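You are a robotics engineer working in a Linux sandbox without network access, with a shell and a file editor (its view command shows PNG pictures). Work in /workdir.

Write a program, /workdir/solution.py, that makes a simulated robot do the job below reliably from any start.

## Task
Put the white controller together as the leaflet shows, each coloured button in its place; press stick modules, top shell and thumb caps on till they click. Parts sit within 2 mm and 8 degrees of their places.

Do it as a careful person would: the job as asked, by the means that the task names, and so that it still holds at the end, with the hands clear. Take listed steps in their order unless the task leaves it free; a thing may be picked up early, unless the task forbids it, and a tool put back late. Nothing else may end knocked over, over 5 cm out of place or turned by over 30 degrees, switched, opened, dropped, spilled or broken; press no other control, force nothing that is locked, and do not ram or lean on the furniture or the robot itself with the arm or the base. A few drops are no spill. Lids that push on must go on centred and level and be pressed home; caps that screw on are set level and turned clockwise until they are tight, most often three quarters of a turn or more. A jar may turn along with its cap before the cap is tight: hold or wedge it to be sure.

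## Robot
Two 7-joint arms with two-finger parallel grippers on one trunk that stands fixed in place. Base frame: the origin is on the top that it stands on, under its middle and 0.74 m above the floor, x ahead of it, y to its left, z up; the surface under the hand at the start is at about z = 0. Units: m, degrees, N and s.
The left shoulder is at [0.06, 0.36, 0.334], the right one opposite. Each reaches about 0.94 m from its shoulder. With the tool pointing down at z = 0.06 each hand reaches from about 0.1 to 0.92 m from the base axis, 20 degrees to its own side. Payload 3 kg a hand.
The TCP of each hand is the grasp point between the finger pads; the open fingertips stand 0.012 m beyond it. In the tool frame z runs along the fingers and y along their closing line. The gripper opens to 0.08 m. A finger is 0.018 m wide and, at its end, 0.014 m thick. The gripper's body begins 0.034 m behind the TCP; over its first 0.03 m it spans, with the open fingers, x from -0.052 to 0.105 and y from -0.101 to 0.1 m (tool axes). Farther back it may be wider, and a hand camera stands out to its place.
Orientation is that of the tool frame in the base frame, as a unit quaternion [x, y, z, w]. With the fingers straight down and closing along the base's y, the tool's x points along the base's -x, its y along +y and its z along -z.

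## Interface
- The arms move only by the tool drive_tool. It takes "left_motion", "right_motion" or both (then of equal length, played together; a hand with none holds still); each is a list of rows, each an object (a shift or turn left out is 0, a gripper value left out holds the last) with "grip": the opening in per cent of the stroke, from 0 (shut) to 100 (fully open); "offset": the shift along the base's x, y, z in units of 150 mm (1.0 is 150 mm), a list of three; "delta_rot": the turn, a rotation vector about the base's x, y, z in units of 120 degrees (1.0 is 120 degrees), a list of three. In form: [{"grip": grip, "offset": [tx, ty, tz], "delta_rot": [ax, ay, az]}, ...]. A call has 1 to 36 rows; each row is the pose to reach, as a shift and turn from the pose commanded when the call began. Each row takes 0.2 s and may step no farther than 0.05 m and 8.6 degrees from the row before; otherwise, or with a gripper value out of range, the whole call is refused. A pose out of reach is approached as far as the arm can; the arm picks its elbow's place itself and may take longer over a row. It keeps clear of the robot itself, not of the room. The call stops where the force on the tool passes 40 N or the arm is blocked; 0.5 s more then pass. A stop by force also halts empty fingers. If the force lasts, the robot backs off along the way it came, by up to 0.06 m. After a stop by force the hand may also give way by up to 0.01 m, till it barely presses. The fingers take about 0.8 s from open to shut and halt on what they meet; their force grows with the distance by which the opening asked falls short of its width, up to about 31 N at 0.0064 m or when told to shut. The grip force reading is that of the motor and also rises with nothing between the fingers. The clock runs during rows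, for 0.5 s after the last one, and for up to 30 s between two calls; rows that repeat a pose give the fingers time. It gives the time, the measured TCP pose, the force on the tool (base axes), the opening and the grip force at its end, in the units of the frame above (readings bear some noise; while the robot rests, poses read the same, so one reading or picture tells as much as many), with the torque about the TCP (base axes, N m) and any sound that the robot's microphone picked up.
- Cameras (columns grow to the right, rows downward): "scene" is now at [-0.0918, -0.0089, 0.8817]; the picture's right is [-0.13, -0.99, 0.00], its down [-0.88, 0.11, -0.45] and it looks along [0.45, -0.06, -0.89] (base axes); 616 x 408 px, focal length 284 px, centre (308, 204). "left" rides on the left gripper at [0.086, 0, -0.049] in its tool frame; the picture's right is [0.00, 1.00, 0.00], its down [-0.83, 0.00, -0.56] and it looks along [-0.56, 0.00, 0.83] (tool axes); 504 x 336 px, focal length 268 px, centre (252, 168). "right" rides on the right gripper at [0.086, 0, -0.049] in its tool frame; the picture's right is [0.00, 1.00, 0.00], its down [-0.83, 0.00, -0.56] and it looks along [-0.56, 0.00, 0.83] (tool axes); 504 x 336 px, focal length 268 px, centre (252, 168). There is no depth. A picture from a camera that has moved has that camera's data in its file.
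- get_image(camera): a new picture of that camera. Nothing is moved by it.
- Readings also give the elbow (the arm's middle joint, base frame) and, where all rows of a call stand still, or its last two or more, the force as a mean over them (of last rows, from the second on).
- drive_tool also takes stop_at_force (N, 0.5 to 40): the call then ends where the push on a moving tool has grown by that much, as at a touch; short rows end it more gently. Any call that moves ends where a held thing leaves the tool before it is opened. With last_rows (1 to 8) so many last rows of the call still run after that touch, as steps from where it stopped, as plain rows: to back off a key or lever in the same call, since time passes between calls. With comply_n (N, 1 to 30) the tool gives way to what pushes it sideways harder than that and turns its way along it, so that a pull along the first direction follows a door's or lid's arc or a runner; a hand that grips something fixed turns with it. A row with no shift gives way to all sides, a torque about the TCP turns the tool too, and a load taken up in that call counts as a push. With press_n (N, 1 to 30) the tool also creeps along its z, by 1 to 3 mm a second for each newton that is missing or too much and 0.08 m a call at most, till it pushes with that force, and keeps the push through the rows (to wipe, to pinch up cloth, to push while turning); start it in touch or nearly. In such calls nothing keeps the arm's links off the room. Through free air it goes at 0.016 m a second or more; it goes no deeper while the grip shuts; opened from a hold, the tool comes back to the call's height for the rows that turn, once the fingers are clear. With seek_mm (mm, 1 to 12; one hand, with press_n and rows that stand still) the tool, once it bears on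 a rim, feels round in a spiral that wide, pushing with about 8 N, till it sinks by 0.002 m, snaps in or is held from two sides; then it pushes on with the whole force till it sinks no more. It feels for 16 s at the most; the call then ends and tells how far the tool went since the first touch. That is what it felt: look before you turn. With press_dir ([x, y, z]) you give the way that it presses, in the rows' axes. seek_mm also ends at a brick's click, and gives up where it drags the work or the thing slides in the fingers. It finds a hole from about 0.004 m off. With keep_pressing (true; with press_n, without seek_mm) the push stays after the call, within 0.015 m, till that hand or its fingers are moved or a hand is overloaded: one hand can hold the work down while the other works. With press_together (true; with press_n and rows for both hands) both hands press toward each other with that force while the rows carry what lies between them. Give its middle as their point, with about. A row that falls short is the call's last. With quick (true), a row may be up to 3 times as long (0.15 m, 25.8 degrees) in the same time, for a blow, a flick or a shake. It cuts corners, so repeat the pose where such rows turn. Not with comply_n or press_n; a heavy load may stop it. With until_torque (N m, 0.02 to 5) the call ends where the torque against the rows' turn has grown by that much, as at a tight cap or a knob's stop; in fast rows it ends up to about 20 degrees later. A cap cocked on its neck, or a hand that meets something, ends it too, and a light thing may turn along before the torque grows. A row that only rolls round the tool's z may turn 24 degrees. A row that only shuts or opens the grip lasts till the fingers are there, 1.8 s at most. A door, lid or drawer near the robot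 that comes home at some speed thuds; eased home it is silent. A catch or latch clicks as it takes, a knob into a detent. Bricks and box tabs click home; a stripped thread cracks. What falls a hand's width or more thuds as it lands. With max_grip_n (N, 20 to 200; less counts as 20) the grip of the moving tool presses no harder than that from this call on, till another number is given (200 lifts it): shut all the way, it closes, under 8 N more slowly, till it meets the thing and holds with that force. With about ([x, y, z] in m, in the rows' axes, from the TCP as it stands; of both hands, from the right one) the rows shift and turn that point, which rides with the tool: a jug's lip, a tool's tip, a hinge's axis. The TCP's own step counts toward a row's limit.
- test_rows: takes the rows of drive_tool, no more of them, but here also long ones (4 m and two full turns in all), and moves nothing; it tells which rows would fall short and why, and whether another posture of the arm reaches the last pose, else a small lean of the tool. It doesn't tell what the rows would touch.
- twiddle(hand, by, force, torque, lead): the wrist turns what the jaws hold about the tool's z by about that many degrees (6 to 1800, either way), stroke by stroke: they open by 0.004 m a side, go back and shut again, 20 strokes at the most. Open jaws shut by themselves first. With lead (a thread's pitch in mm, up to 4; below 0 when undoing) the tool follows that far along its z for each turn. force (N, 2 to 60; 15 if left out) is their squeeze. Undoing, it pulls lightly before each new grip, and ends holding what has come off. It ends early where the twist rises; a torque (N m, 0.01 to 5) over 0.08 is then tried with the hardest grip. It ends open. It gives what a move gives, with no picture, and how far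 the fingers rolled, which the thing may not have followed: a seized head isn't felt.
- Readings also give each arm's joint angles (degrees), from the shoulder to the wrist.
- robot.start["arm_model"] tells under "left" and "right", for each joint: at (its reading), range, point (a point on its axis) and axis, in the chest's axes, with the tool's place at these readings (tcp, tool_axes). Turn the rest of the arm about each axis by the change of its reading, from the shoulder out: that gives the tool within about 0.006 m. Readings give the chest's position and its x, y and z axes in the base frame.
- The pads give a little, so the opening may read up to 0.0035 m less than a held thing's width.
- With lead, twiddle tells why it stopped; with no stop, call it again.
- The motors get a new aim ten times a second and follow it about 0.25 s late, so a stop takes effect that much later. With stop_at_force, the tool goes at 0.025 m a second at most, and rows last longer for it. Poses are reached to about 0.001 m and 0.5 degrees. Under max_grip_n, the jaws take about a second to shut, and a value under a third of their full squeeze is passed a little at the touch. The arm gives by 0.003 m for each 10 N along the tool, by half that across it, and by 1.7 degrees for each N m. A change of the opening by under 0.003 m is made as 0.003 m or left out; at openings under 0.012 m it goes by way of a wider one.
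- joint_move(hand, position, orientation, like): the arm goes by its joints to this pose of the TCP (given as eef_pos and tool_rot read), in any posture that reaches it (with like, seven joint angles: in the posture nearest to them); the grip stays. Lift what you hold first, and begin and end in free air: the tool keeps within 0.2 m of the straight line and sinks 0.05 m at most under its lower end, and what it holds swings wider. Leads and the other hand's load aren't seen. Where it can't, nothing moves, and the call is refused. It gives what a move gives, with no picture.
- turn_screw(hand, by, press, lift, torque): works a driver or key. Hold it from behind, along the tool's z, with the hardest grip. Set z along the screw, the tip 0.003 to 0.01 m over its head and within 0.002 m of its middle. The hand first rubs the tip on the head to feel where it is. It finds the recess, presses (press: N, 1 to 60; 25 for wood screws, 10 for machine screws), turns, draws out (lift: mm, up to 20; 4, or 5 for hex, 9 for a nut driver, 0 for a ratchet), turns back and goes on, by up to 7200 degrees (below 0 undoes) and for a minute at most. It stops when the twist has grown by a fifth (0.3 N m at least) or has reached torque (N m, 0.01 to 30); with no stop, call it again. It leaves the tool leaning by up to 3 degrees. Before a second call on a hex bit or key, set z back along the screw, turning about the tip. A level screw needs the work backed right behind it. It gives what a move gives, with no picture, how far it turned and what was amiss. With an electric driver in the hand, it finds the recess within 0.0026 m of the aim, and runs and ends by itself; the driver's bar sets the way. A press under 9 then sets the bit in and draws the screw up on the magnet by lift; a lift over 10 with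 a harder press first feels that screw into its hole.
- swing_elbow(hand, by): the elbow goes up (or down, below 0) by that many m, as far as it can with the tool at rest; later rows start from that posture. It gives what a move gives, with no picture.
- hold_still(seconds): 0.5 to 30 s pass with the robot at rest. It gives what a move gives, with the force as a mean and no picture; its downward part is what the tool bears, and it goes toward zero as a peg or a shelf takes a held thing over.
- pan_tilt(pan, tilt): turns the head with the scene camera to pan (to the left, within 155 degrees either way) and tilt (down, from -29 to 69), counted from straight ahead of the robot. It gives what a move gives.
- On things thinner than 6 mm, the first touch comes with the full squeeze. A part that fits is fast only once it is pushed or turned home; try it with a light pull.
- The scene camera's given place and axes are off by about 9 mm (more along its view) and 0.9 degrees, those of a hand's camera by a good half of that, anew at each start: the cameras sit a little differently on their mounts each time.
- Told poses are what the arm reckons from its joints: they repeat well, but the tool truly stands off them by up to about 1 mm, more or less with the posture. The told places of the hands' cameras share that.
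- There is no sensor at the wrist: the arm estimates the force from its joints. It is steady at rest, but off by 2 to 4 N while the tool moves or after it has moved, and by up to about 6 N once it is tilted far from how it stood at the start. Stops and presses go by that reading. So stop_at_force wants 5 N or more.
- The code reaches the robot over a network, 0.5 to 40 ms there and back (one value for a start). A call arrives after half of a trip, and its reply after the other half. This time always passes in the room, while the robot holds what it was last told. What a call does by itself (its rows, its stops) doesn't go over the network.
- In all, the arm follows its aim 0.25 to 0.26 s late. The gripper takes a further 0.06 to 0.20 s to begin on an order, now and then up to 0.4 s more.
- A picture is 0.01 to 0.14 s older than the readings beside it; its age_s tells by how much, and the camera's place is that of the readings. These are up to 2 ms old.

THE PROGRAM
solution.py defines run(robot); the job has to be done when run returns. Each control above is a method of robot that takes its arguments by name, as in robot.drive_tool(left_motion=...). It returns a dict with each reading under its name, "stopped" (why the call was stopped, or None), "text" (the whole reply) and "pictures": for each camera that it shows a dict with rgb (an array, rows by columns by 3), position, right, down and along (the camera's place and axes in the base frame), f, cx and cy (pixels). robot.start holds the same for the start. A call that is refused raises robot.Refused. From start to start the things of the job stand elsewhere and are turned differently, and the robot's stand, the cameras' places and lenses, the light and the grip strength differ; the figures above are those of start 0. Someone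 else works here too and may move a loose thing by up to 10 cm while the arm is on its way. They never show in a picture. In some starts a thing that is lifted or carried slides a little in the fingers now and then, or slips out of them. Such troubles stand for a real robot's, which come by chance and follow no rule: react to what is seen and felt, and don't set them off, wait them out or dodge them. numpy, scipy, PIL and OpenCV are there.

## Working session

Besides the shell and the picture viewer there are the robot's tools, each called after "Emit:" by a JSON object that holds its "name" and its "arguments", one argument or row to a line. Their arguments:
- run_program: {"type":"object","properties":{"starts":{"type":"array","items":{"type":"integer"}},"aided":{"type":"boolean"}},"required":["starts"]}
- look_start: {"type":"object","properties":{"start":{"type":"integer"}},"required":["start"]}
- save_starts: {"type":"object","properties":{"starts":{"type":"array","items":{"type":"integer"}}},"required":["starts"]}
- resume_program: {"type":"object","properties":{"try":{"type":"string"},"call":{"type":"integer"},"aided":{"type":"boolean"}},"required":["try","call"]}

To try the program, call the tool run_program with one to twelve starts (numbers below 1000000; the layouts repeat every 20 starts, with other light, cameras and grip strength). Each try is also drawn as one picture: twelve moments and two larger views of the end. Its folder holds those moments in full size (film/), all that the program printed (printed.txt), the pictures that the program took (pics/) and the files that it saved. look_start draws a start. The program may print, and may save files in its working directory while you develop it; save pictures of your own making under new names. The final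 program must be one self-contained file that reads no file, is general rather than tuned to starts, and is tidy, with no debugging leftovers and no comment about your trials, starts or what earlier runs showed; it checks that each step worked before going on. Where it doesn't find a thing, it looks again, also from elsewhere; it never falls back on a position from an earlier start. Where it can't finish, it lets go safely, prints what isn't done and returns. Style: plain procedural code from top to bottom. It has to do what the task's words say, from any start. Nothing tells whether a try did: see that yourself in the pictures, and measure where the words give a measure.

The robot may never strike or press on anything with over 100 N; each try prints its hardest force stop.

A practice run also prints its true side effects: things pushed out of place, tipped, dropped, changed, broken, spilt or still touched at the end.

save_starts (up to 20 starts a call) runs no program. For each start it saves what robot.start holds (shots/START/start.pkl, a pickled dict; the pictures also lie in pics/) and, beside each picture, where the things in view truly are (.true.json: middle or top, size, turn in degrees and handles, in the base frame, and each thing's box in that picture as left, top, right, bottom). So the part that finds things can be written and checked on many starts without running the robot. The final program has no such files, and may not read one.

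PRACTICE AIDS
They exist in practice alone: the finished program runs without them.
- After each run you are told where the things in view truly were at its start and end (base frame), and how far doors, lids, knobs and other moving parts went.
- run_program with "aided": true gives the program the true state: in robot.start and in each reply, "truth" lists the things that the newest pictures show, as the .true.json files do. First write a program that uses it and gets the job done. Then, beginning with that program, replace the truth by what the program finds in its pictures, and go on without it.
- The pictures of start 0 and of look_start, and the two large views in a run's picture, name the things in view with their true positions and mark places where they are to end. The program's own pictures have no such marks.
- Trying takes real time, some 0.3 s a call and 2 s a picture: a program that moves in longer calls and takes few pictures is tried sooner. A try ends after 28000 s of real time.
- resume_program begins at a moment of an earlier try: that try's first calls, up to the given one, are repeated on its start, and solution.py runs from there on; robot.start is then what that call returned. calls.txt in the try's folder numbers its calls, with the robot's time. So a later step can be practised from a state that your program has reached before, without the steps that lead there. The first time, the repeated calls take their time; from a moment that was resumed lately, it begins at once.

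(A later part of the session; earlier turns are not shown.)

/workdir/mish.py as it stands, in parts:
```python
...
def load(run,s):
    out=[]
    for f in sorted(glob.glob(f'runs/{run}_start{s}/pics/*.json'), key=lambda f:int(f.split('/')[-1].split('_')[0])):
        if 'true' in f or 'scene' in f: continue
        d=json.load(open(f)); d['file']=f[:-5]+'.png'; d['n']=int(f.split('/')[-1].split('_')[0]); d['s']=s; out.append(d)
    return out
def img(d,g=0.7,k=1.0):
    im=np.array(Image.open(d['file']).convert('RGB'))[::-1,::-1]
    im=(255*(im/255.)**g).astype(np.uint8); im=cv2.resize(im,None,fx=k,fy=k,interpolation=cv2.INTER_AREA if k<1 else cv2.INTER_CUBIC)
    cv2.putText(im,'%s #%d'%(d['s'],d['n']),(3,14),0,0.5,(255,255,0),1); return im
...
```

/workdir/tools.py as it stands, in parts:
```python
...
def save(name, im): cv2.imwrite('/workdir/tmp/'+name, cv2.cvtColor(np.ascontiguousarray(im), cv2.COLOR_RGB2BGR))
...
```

```bash
cd /workdir && sed -n 722,742p runs/041_start139/calls.txt | cut -c1-260; echo ----; sed -n 262,292p runs/041_start138/calls.txt | cut -c1-260; echo; grep -n -i "left the\|thud\|slip\|force" runs/041_start13*/calls.txt | cut -c1-220 | grep -v stop_at_force | head -30
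```

```text
722 1238.2 s get_image
723 1241.2 s drive_tool
724 1242.3 s drive_tool
725 1243.5 s drive_tool
726 1245.1 s drive_tool
727 1245.1 s get_image
728 1246.2 s drive_tool
729 1248.8 s drive_tool
730 1248.8 s get_image
731 1253.0 s drive_tool
732 1253.0 s get_image
733 1255.6 s drive_tool
734 1256.3 s drive_tool
735 1257.0 s drive_tool
736 1259.9 s drive_tool
737 1262.2 s drive_tool
738 1263.3 s drive_tool
739 1264.4 s drive_tool
740 1265.6 s drive_tool
741 1266.7 s drive_tool
742 1269.5 s joint_move
----
262 461.6 s drive_tool
263 463.6 s joint_move
264 464.3 s drive_tool
265 464.3 s get_image
266 465.0 s drive_tool
267 466.3 s joint_move
268 467.0 s drive_tool
269 467.0 s get_image
270 475.5 s drive_tool
271 478.1 s joint_move
272 478.8 s drive_tool
273 478.8 s get_image
274 482.4 s drive_tool
275 482.4 s get_image
276 485.8 s drive_tool
277 485.8 s get_image
278 516.5 s drive_tool
279 518.4 s joint_move
280 519.5 s drive_tool
281 519.5 s get_image
282 523.2 s drive_tool
283 523.2 s get_image
284 524.7 s drive_tool
285 526.1 s drive_tool
286 527.2 s drive_tool
287 528.3 s drive_tool
288 528.3 s get_image
289 529.5 s drive_tool
290 534.7 s drive_tool
291 536.2 s drive_tool
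292 536.2 s get_image
```

```bash
cd /workdir && cat > t60.py <<'EOF'
from mish import *
def strip(run,s,lo,hi,name,cols=4):
    D=[d for d in load(run,s) if lo<=d['n']<=hi]
    ims=[img(d,k=0.7) for d in D]
    while len(ims)%cols: ims.append(ims[0]*0)
    Image.fromarray(np.vstack([np.hstack(ims[i:i+cols]) for i in range(0,len(ims),cols)])).save(f'tmp/{name}.png'); print(name,[d['n'] for d in D])
strip('041',139,722,790,'s139')
strip('041',138,255,312,'s138')
EOF
python t60.py
```

```text
s139 [724, 726, 731, 741, 745, 752, 756, 760, 764, 766, 768, 775, 777, 783, 786, 788]
s138 [261, 263, 270, 273, 281, 283, 288, 292, 296, 303, 308, 312]
```

View /workdir/tmp/s139.png

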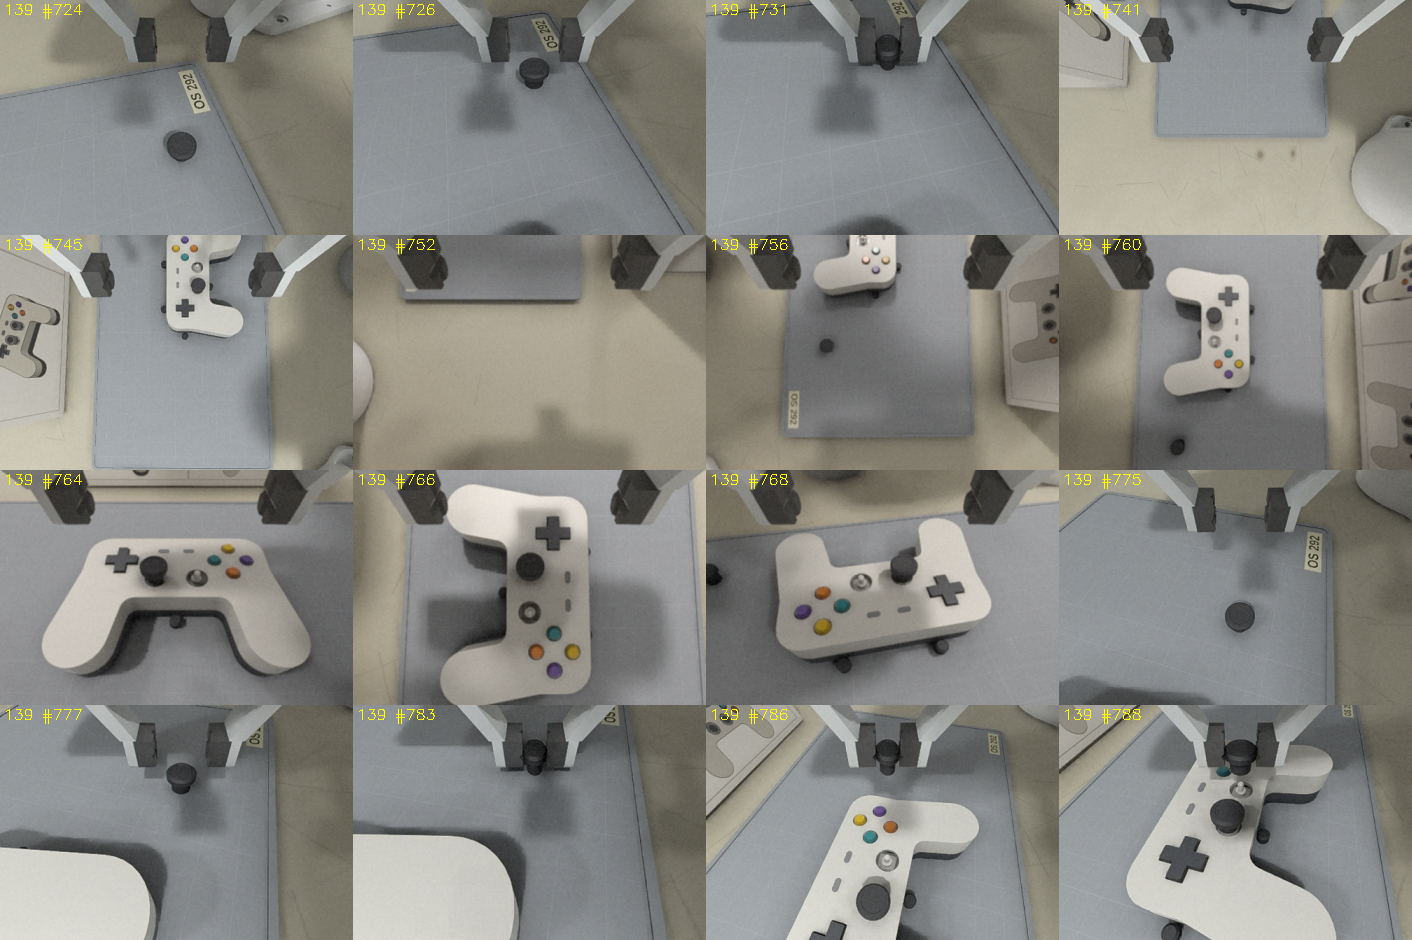

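View /workdir/tmp/s138.png

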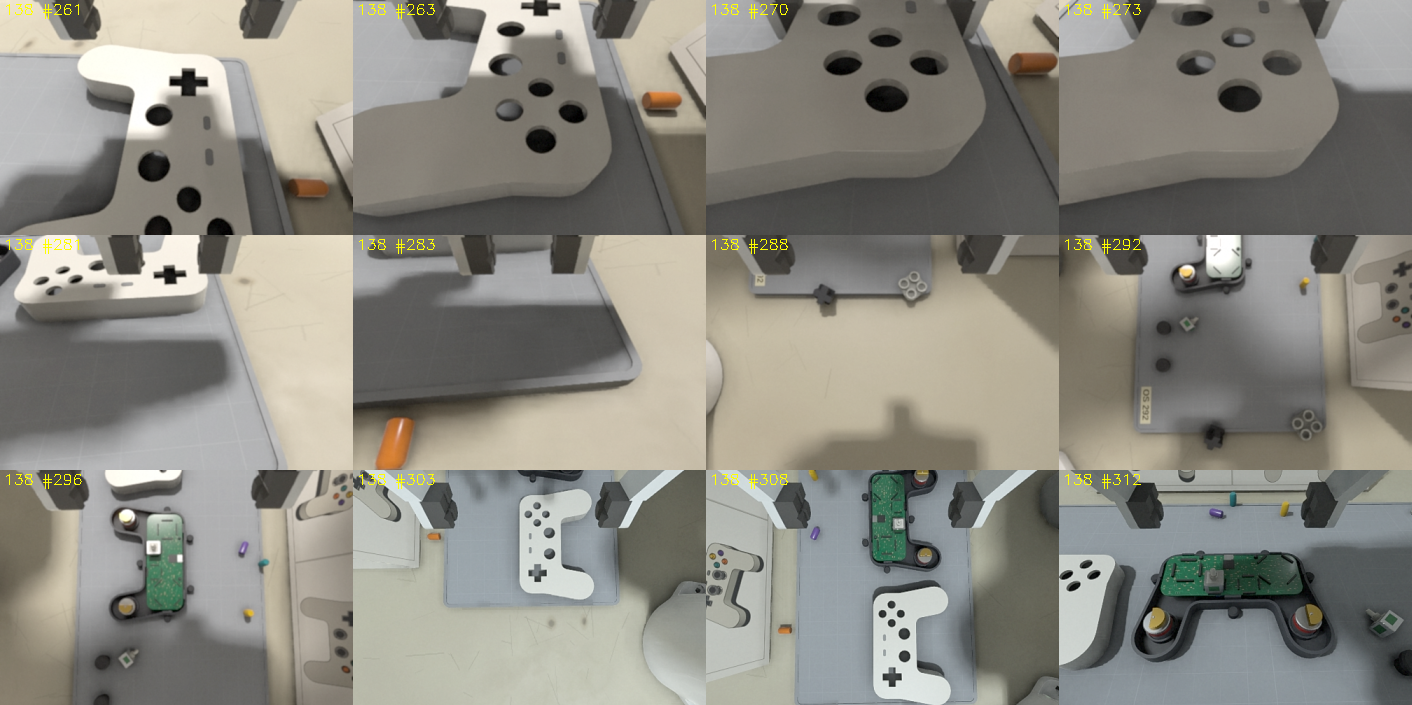

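View /workdir/runs/041_start138/film.png

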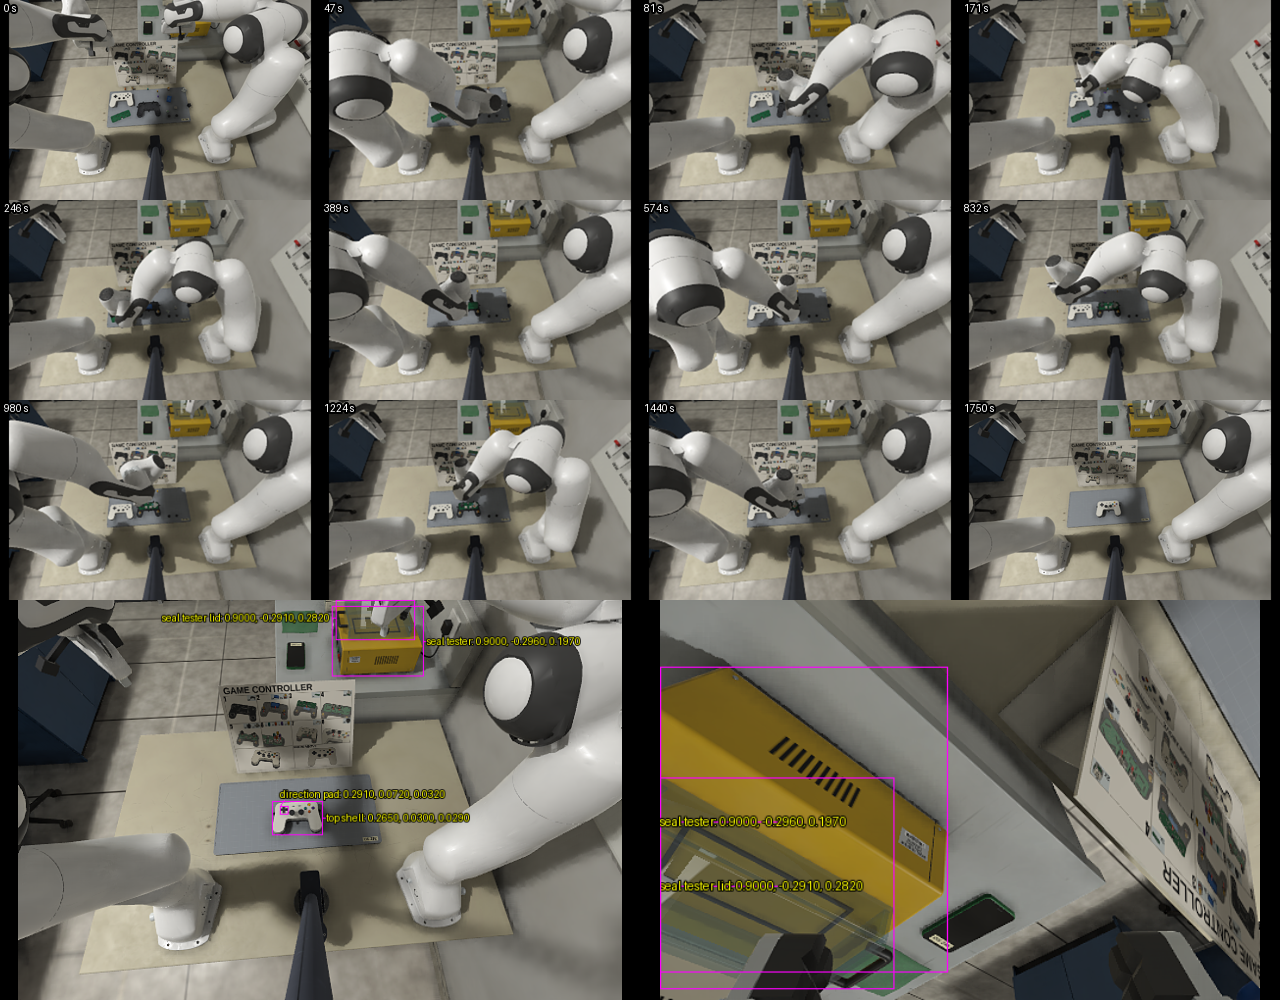

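```bash
cd /workdir && cat >> t60.py <<'EOF'
strip('041',138,0,70,'s138a')
strip('041',138,625,830,'s138b',6)
EOF
python t60.py; cat mish.py; ls shots | tr '\n' ' '
```

```text
s139 [724, 726, 731, 741, 745, 752, 756, 760, 764, 766, 768, 775, 777, 783, 786, 788]
s138 [261, 263, 270, 273, 281, 283, 288, 292, 296, 303, 308, 312]
s138a [0, 0, 10, 15, 20, 28, 33, 38, 41, 43, 46, 48, 53, 58, 63]
s138b [632, 634, 638, 640, 656, 660, 667, 671, 675, 679, 682, 684, 686, 688, 695, 698, 706, 708, 713, 718, 724, 727, 732, 735, 737, 741, 747, 754, 758, 765, 772, 778, 785, 789, 798, 802, 806, 813, 817, 821, 823, 825, 830]
import sys, glob, json, numpy as np, cv2
from PIL import Image
def load(run,s):
    out=[]
    for f in sorted(glob.glob(f'runs/{run}_start{s}/pics/*.json'), key=lambda f:int(f.split('/')[-1].split('_')[0])):
        if 'true' in f or 'scene' in f: continue
        d=json.load(open(f)); d['file']=f[:-5]+'.png'; d['n']=int(f.split('/')[-1].split('_')[0]); d['s']=s; out.append(d)
    return out
def img(d,g=0.7,k=1.0):
    im=np.array(Image.open(d['file']).convert('RGB'))[::-1,::-1]
    im=(255*(im/255.)**g).astype(np.uint8); im=cv2.resize(im,None,fx=k,fy=k,interpolation=cv2.INTER_AREA if k<1 else cv2.INTER_CUBIC)
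    cv2.putText(im,'%s #%d'%(d['s'],d['n']),(3,14),0,0.5,(255,255,0),1); return im
def surveys(D):
    hi=[abs(d['position'][2]-0.276)<0.006 and d['along'][2]<-0.98 for d in D]
    return [k for k in range(8,len(D)) if hi[k] and not hi[k-1]]
if __name__=='__main__':
    for run,ss in (('038',range(100,110)),('039',range(110,120))):
        for s in ss:
            D=load(run,s); print(s,[D[k]['n'] for k in surveys(D)])
    ims=[]
    for s in (111,118,119):
        D=load('039',s); lf=[d for d in D if d['along'][0]>0.5 and d['n']<80]
        ims.append(img(lf[-1]))
    for s in (115,117):
        D=load('039',s)
        def miss(d,t):
            r=np.array(t)/1000-d['position']; a=r@d['along']; return 1000*np.linalg.norm(r-a*np.array(d['along'])),1000*a
        close=[d for d in D if miss(d,(326,30,22))[0]<9 and abs(miss(d,(326,30,22))[1]-160)<8]
        print([d['n'] for d in close])
        op=[d for d in close[::3] if (lambda im:((im[...,1]>1.5*im[...,0])&(im[...,1]>1.15*im[...,2])).mean())(np.array(Image.open(d['file']).convert('RGB')).astype(float))>0.02]
        ims.append(img(op[-1]))
    ims.append(ims[0]*0)
    Image.fromarray(np.vstack([np.hstack(ims[:3]),np.hstack(ims[3:])])).save('tmp/sheet.png')
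0 1 10 11 12 13 14 15 16 17 18 19 2 3 4 5 6 7 8 9 
```

View /workdir/tmp/s138a.png

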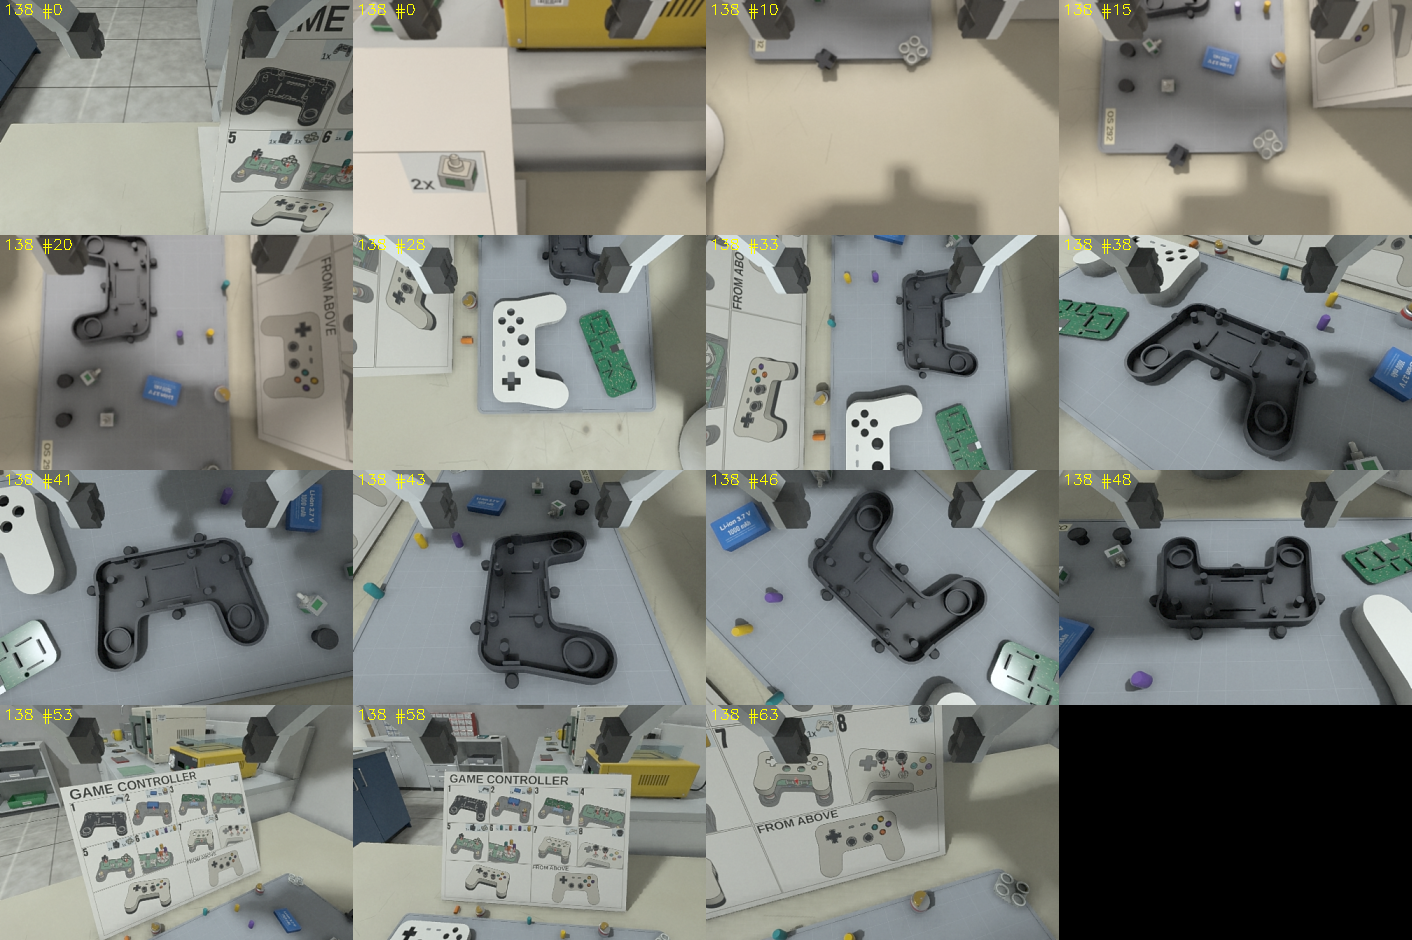

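View /workdir/tmp/s138b.png

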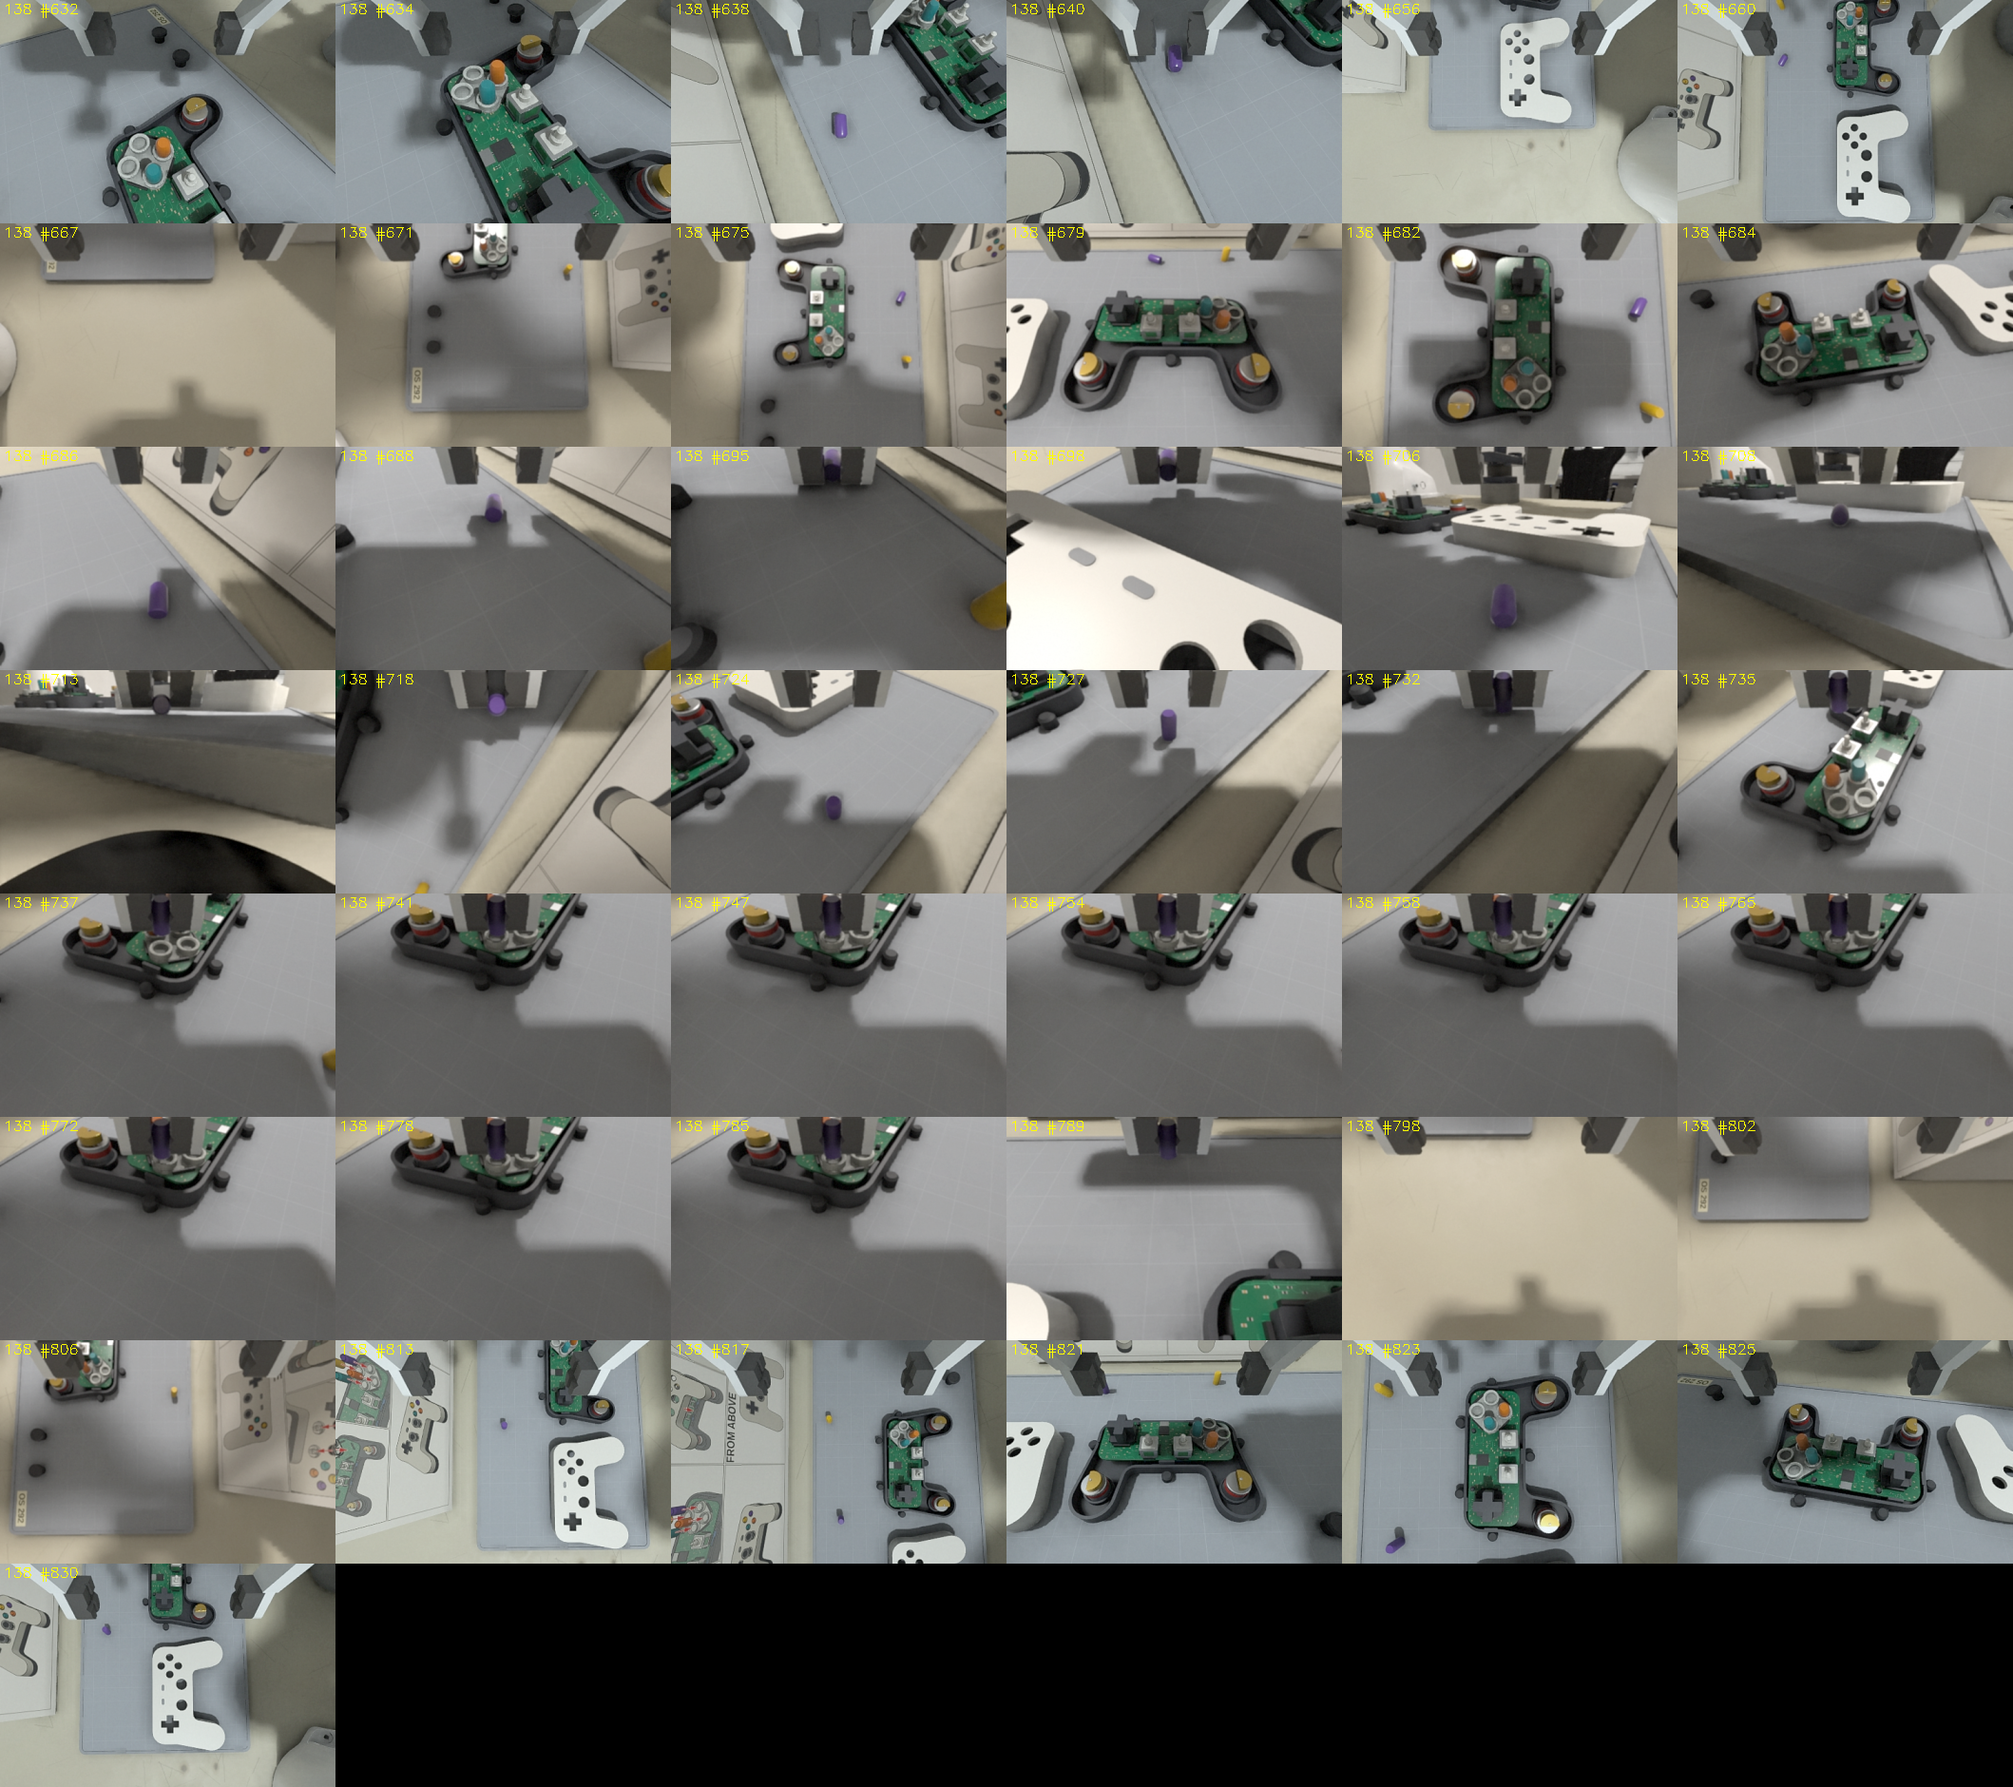

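```bash
cd /workdir && cat > t61.py <<'EOF'
from mish import *
D=[d for d in load('041',138) if 63<d['n']<260]
ims=[img(d,k=0.5) for d in D]; cols=8
while len(ims)%cols: ims.append(ims[0]*0)
Image.fromarray(np.vstack([np.hstack(ims[i:i+cols]) for i in range(0,len(ims),cols)])).save('tmp/s138c.png')
rows=[]
for s in range(130,140):
    D=load('041',s); best=[]
    for d in D:
        if d['n']<300 or d['position'][2]>0.2: continue
        im=np.array(Image.open(d['file']).convert('RGB'))[::-1,::-1]
        hsv=cv2.cvtColor(np.ascontiguousarray(im),cv2.COLOR_RGB2HSV)
        g=((hsv[...,0]>55)&(hsv[...,0]<85)&(hsv[...,1]>90)).mean()
        p=(hsv[...,0]>122)&(hsv[...,0]<150)&(hsv[...,1]>90)&(hsv[...,2]>50)
        if g>0.015 and p.sum()>40 and d['along'][2]>-0.9:
            y,x=np.median(np.argwhere(p),axis=0).astype(int); best.append((d,im,y,x))
    print(s,[b[0]['n'] for b in best[-5:]])
    row=[]
    for d,im,y,x in best[-3:]:
        pad=np.pad(im,((60,60),(60,60),(0,0)))[y+15:y+105,x:x+120]
        o=cv2.resize((255*(pad/max(pad.max(),1))**0.7).astype(np.uint8),None,fx=2.6,fy=2.6,interpolation=cv2.INTER_CUBIC)
        cv2.putText(o,'%d #%d'%(s,d['n']),(3,14),0,0.5,(255,255,0),1); row.append(o)
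    rows.append(np.hstack(row))
Image.fromarray(np.hstack([np.vstack(rows[:5]),np.vstack(rows[5:])])).save('tmp/btn.png')
EOF
python t61.py
```

```text
130 [659, 667, 669, 672, 676]
131 [543, 550, 552, 555, 559]
132 [480, 487, 489, 492, 498]
133 [493, 501, 503, 507, 511]
134 [420, 430, 432, 435, 440]
135 [476, 481, 486, 519, 525]
136 [476, 486, 489, 492, 496]
137 [490, 499, 501, 504, 508]
138 [899, 911, 913, 918, 922]
139 [654, 664, 666, 669, 675]
```

View /workdir/tmp/s138c.png

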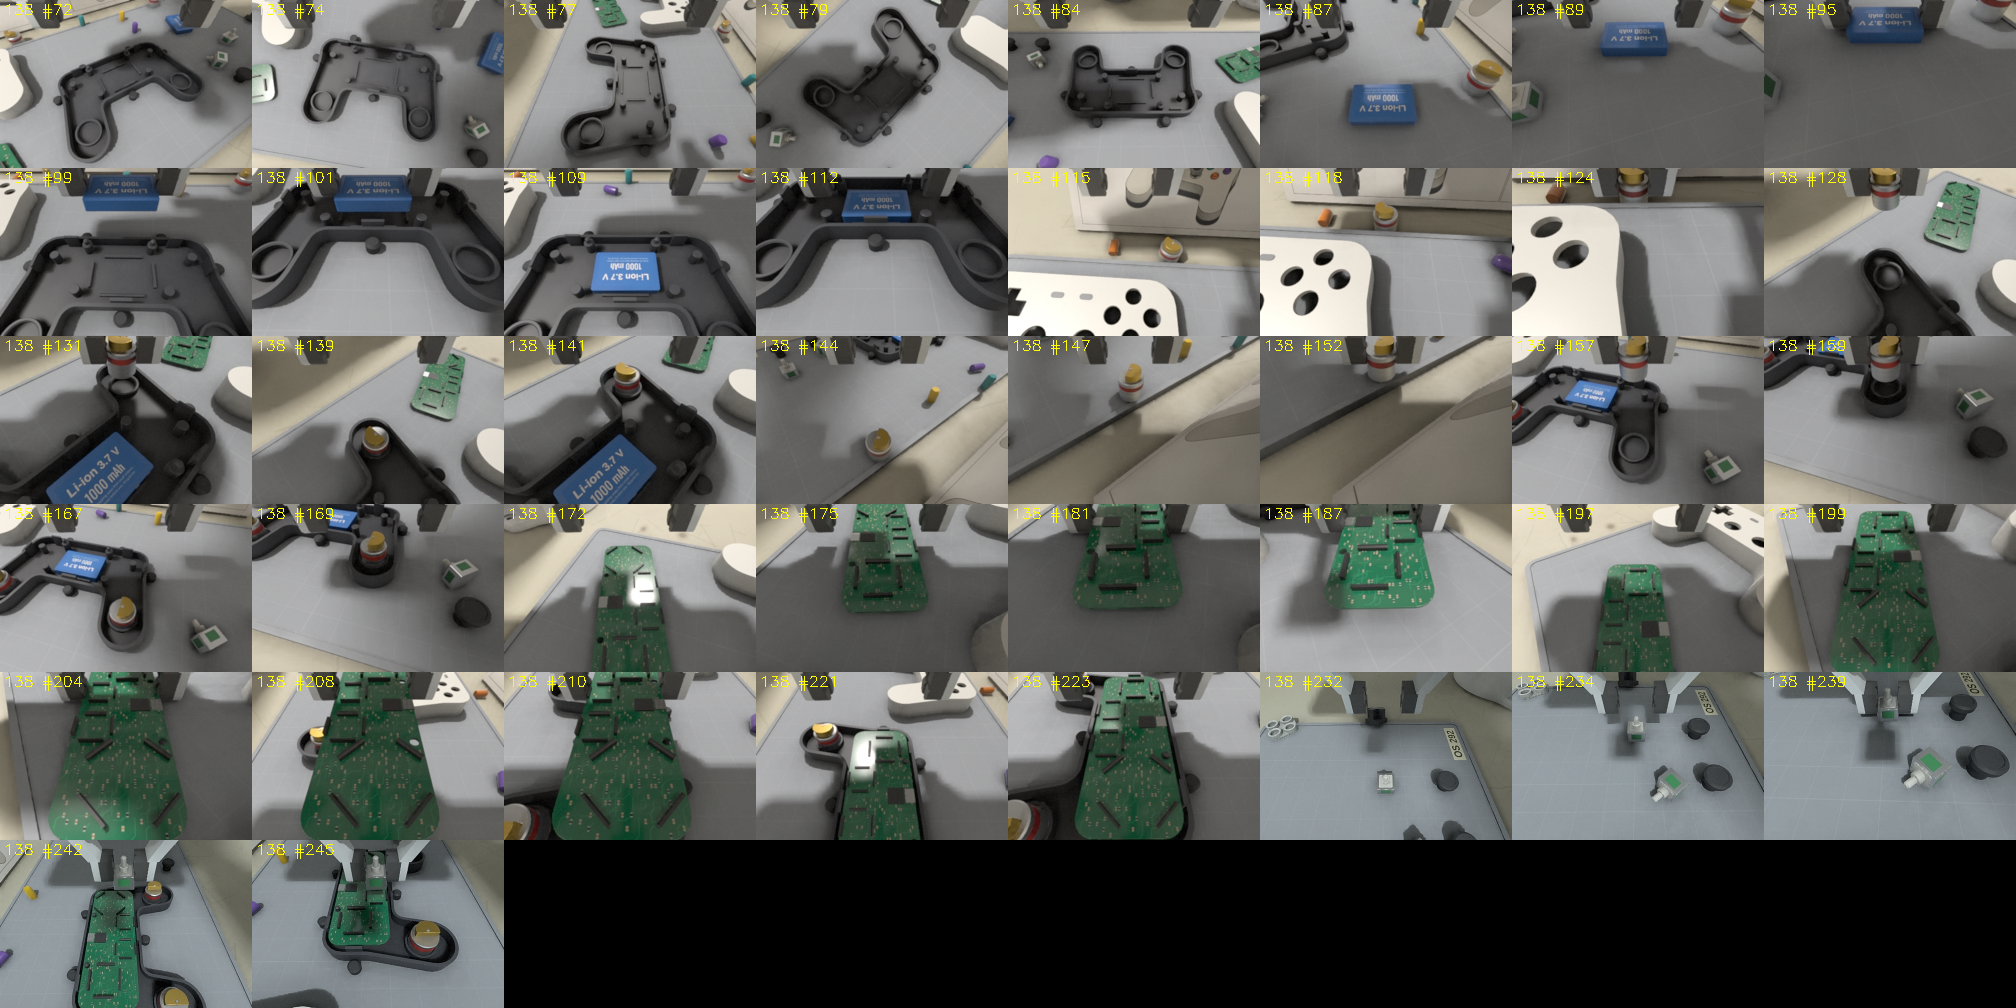

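View /workdir/tmp/btn.png

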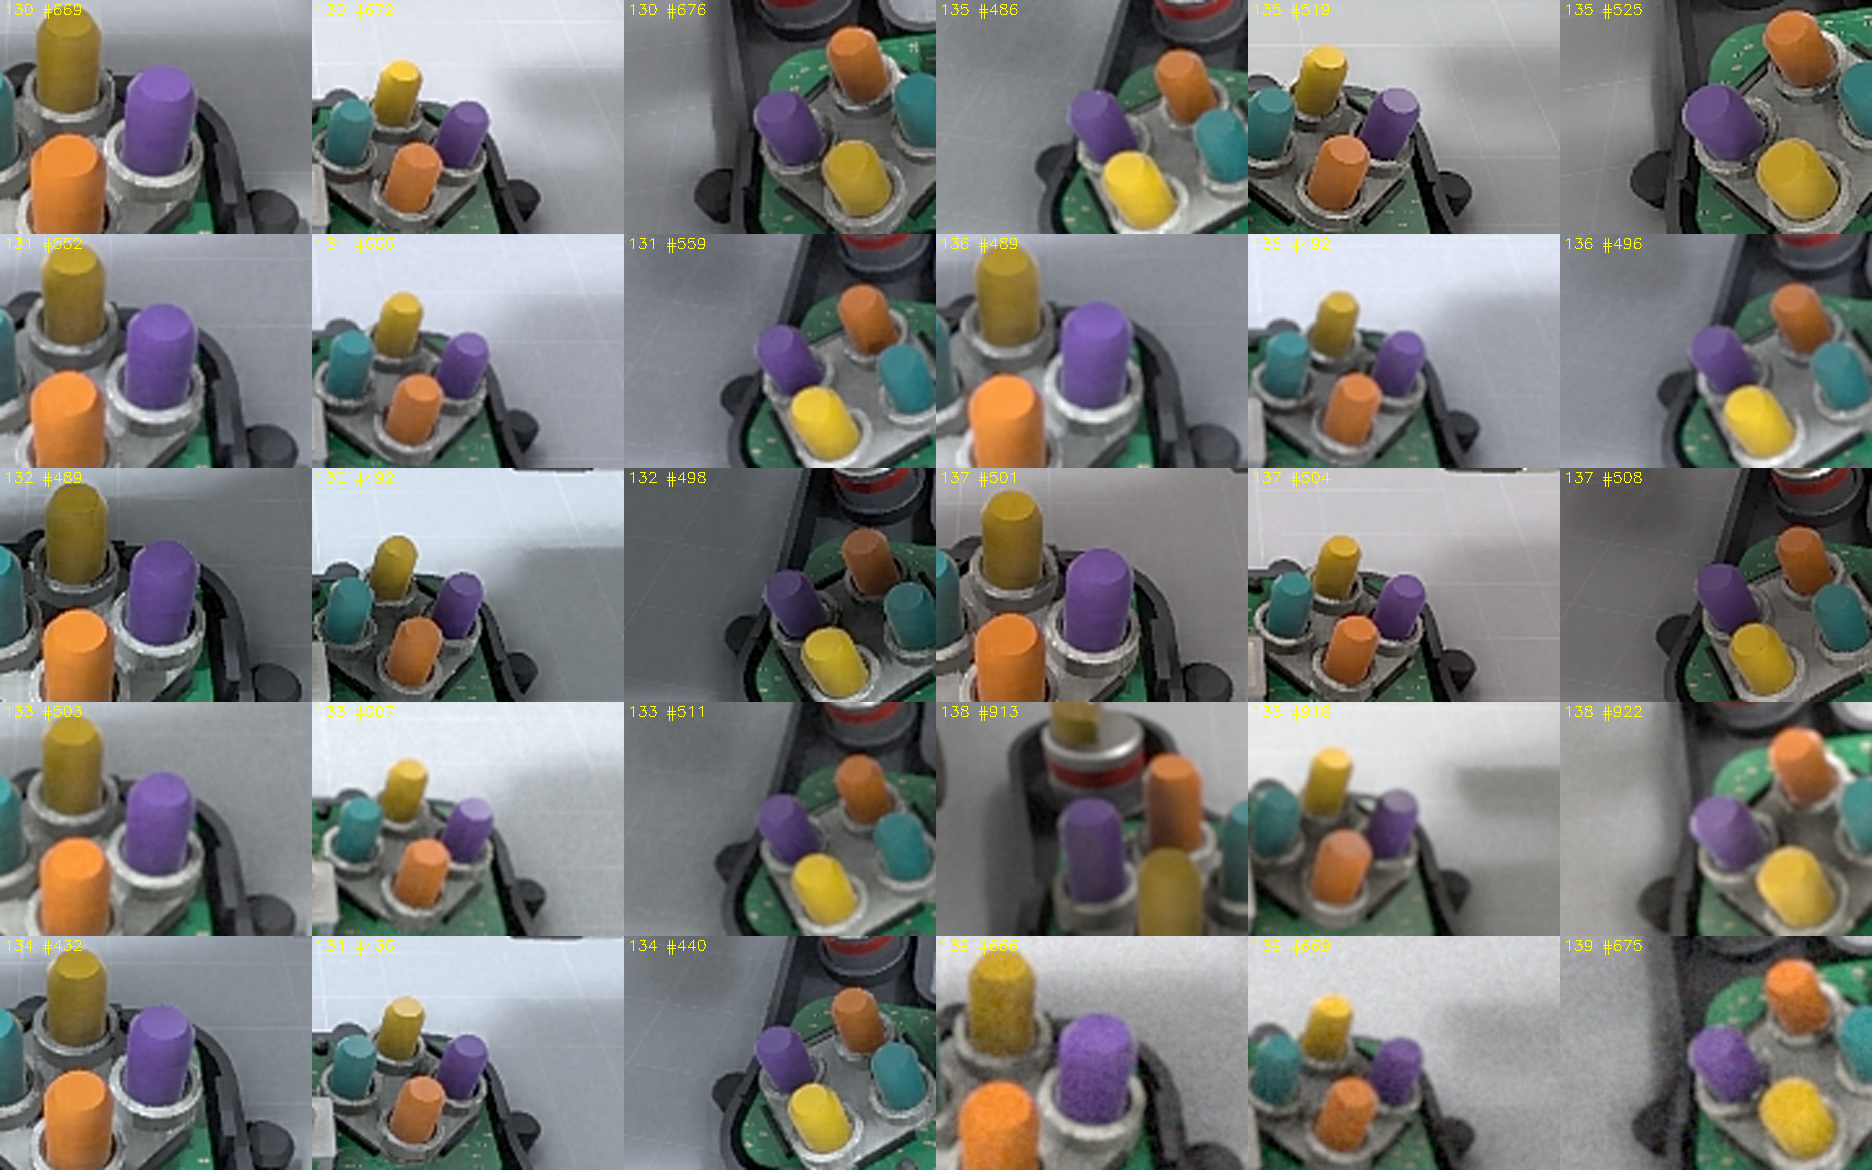

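```bash
cd /workdir && cat > t62.py <<'EOF'
from mish import *
D=[d for d in load('041',138) if 77<=d['n']<=109]
ims=[img(d) for d in D]; cols=3
while len(ims)%cols: ims.append(ims[0]*0)
Image.fromarray(np.vstack([np.hstack(ims[i:i+cols]) for i in range(0,len(ims),cols)])).save('tmp/s138d.png')
for d in D:
    im=np.array(Image.open(d['file']).convert('RGB')); hsv=cv2.cvtColor(im,cv2.COLOR_RGB2HSV)
    p=(hsv[...,0]>122)&(hsv[...,0]<150)&(hsv[...,1]>90)&(hsv[...,2]>50)
    r,dn,a=(np.array(d[k]) for k in ('right','down','along'))
    tz=-0.56*dn+0.83*a; tx=-0.83*dn-0.56*a
    tcp=np.array(d['position'])-0.086*tx+0.049*tz
    s=''
    if p.sum()>20:
        y,x=np.median(np.argwhere(p),axis=0); ray=a+r*(x-d['cx'])/d['f']+dn*(y-d['cy'])/d['f']
        s=np.round(1000*(d['position']+ray*(0.012-d['position'][2])/ray[2]))
    print(d['n'],'tcp',np.round(tcp*1000),'cam',np.round(1000*np.array(d['position'])),'purple',s)
EOF
python t62.py; sed -n 78,100p runs/041_start138/calls.txt
```

```text
77 tcp [273.  20. 106.] cam [272. -66. 155.] purple [363. -38.  12.]
79 tcp [246.  56.  98.] cam [281.  21. 184.] purple 
84 tcp [281.  29. 105.] cam [368.  30. 154.] purple [358. -49.  12.]
87 tcp [343. -76.  62.] cam [ 319. -159.  111.] purple 
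89 tcp [ 332. -114.   34.] cam [ 308. -198.   83.] purple 
95 tcp [ 332. -114.   22.] cam [ 309. -197.   71.] purple 
99 tcp [323.  31.  69.] cam [237.  28. 118.] purple 
101 tcp [283.  30.  41.] cam [197.  28.  90.] purple 
109 tcp [324.  30.  65.] cam [238.  29. 114.] purple [407.  57.  12.]
78 129.8 s get_image
79 131.0 s drive_tool
80 135.7 s drive_tool
81 135.7 s get_image
82 139.3 s drive_tool
83 139.3 s get_image
84 141.1 s drive_tool
85 143.7 s drive_tool
86 145.6 s drive_tool
87 146.8 s drive_tool
88 147.9 s drive_tool
89 149.2 s drive_tool
90 149.2 s get_image
91 152.9 s drive_tool
92 152.9 s get_image
93 155.3 s drive_tool
94 157.4 s drive_tool
95 157.4 s get_image
96 161.0 s drive_tool
97 161.0 s get_image
98 166.6 s drive_tool
99 168.2 s drive_tool
100 169.3 s drive_tool
```

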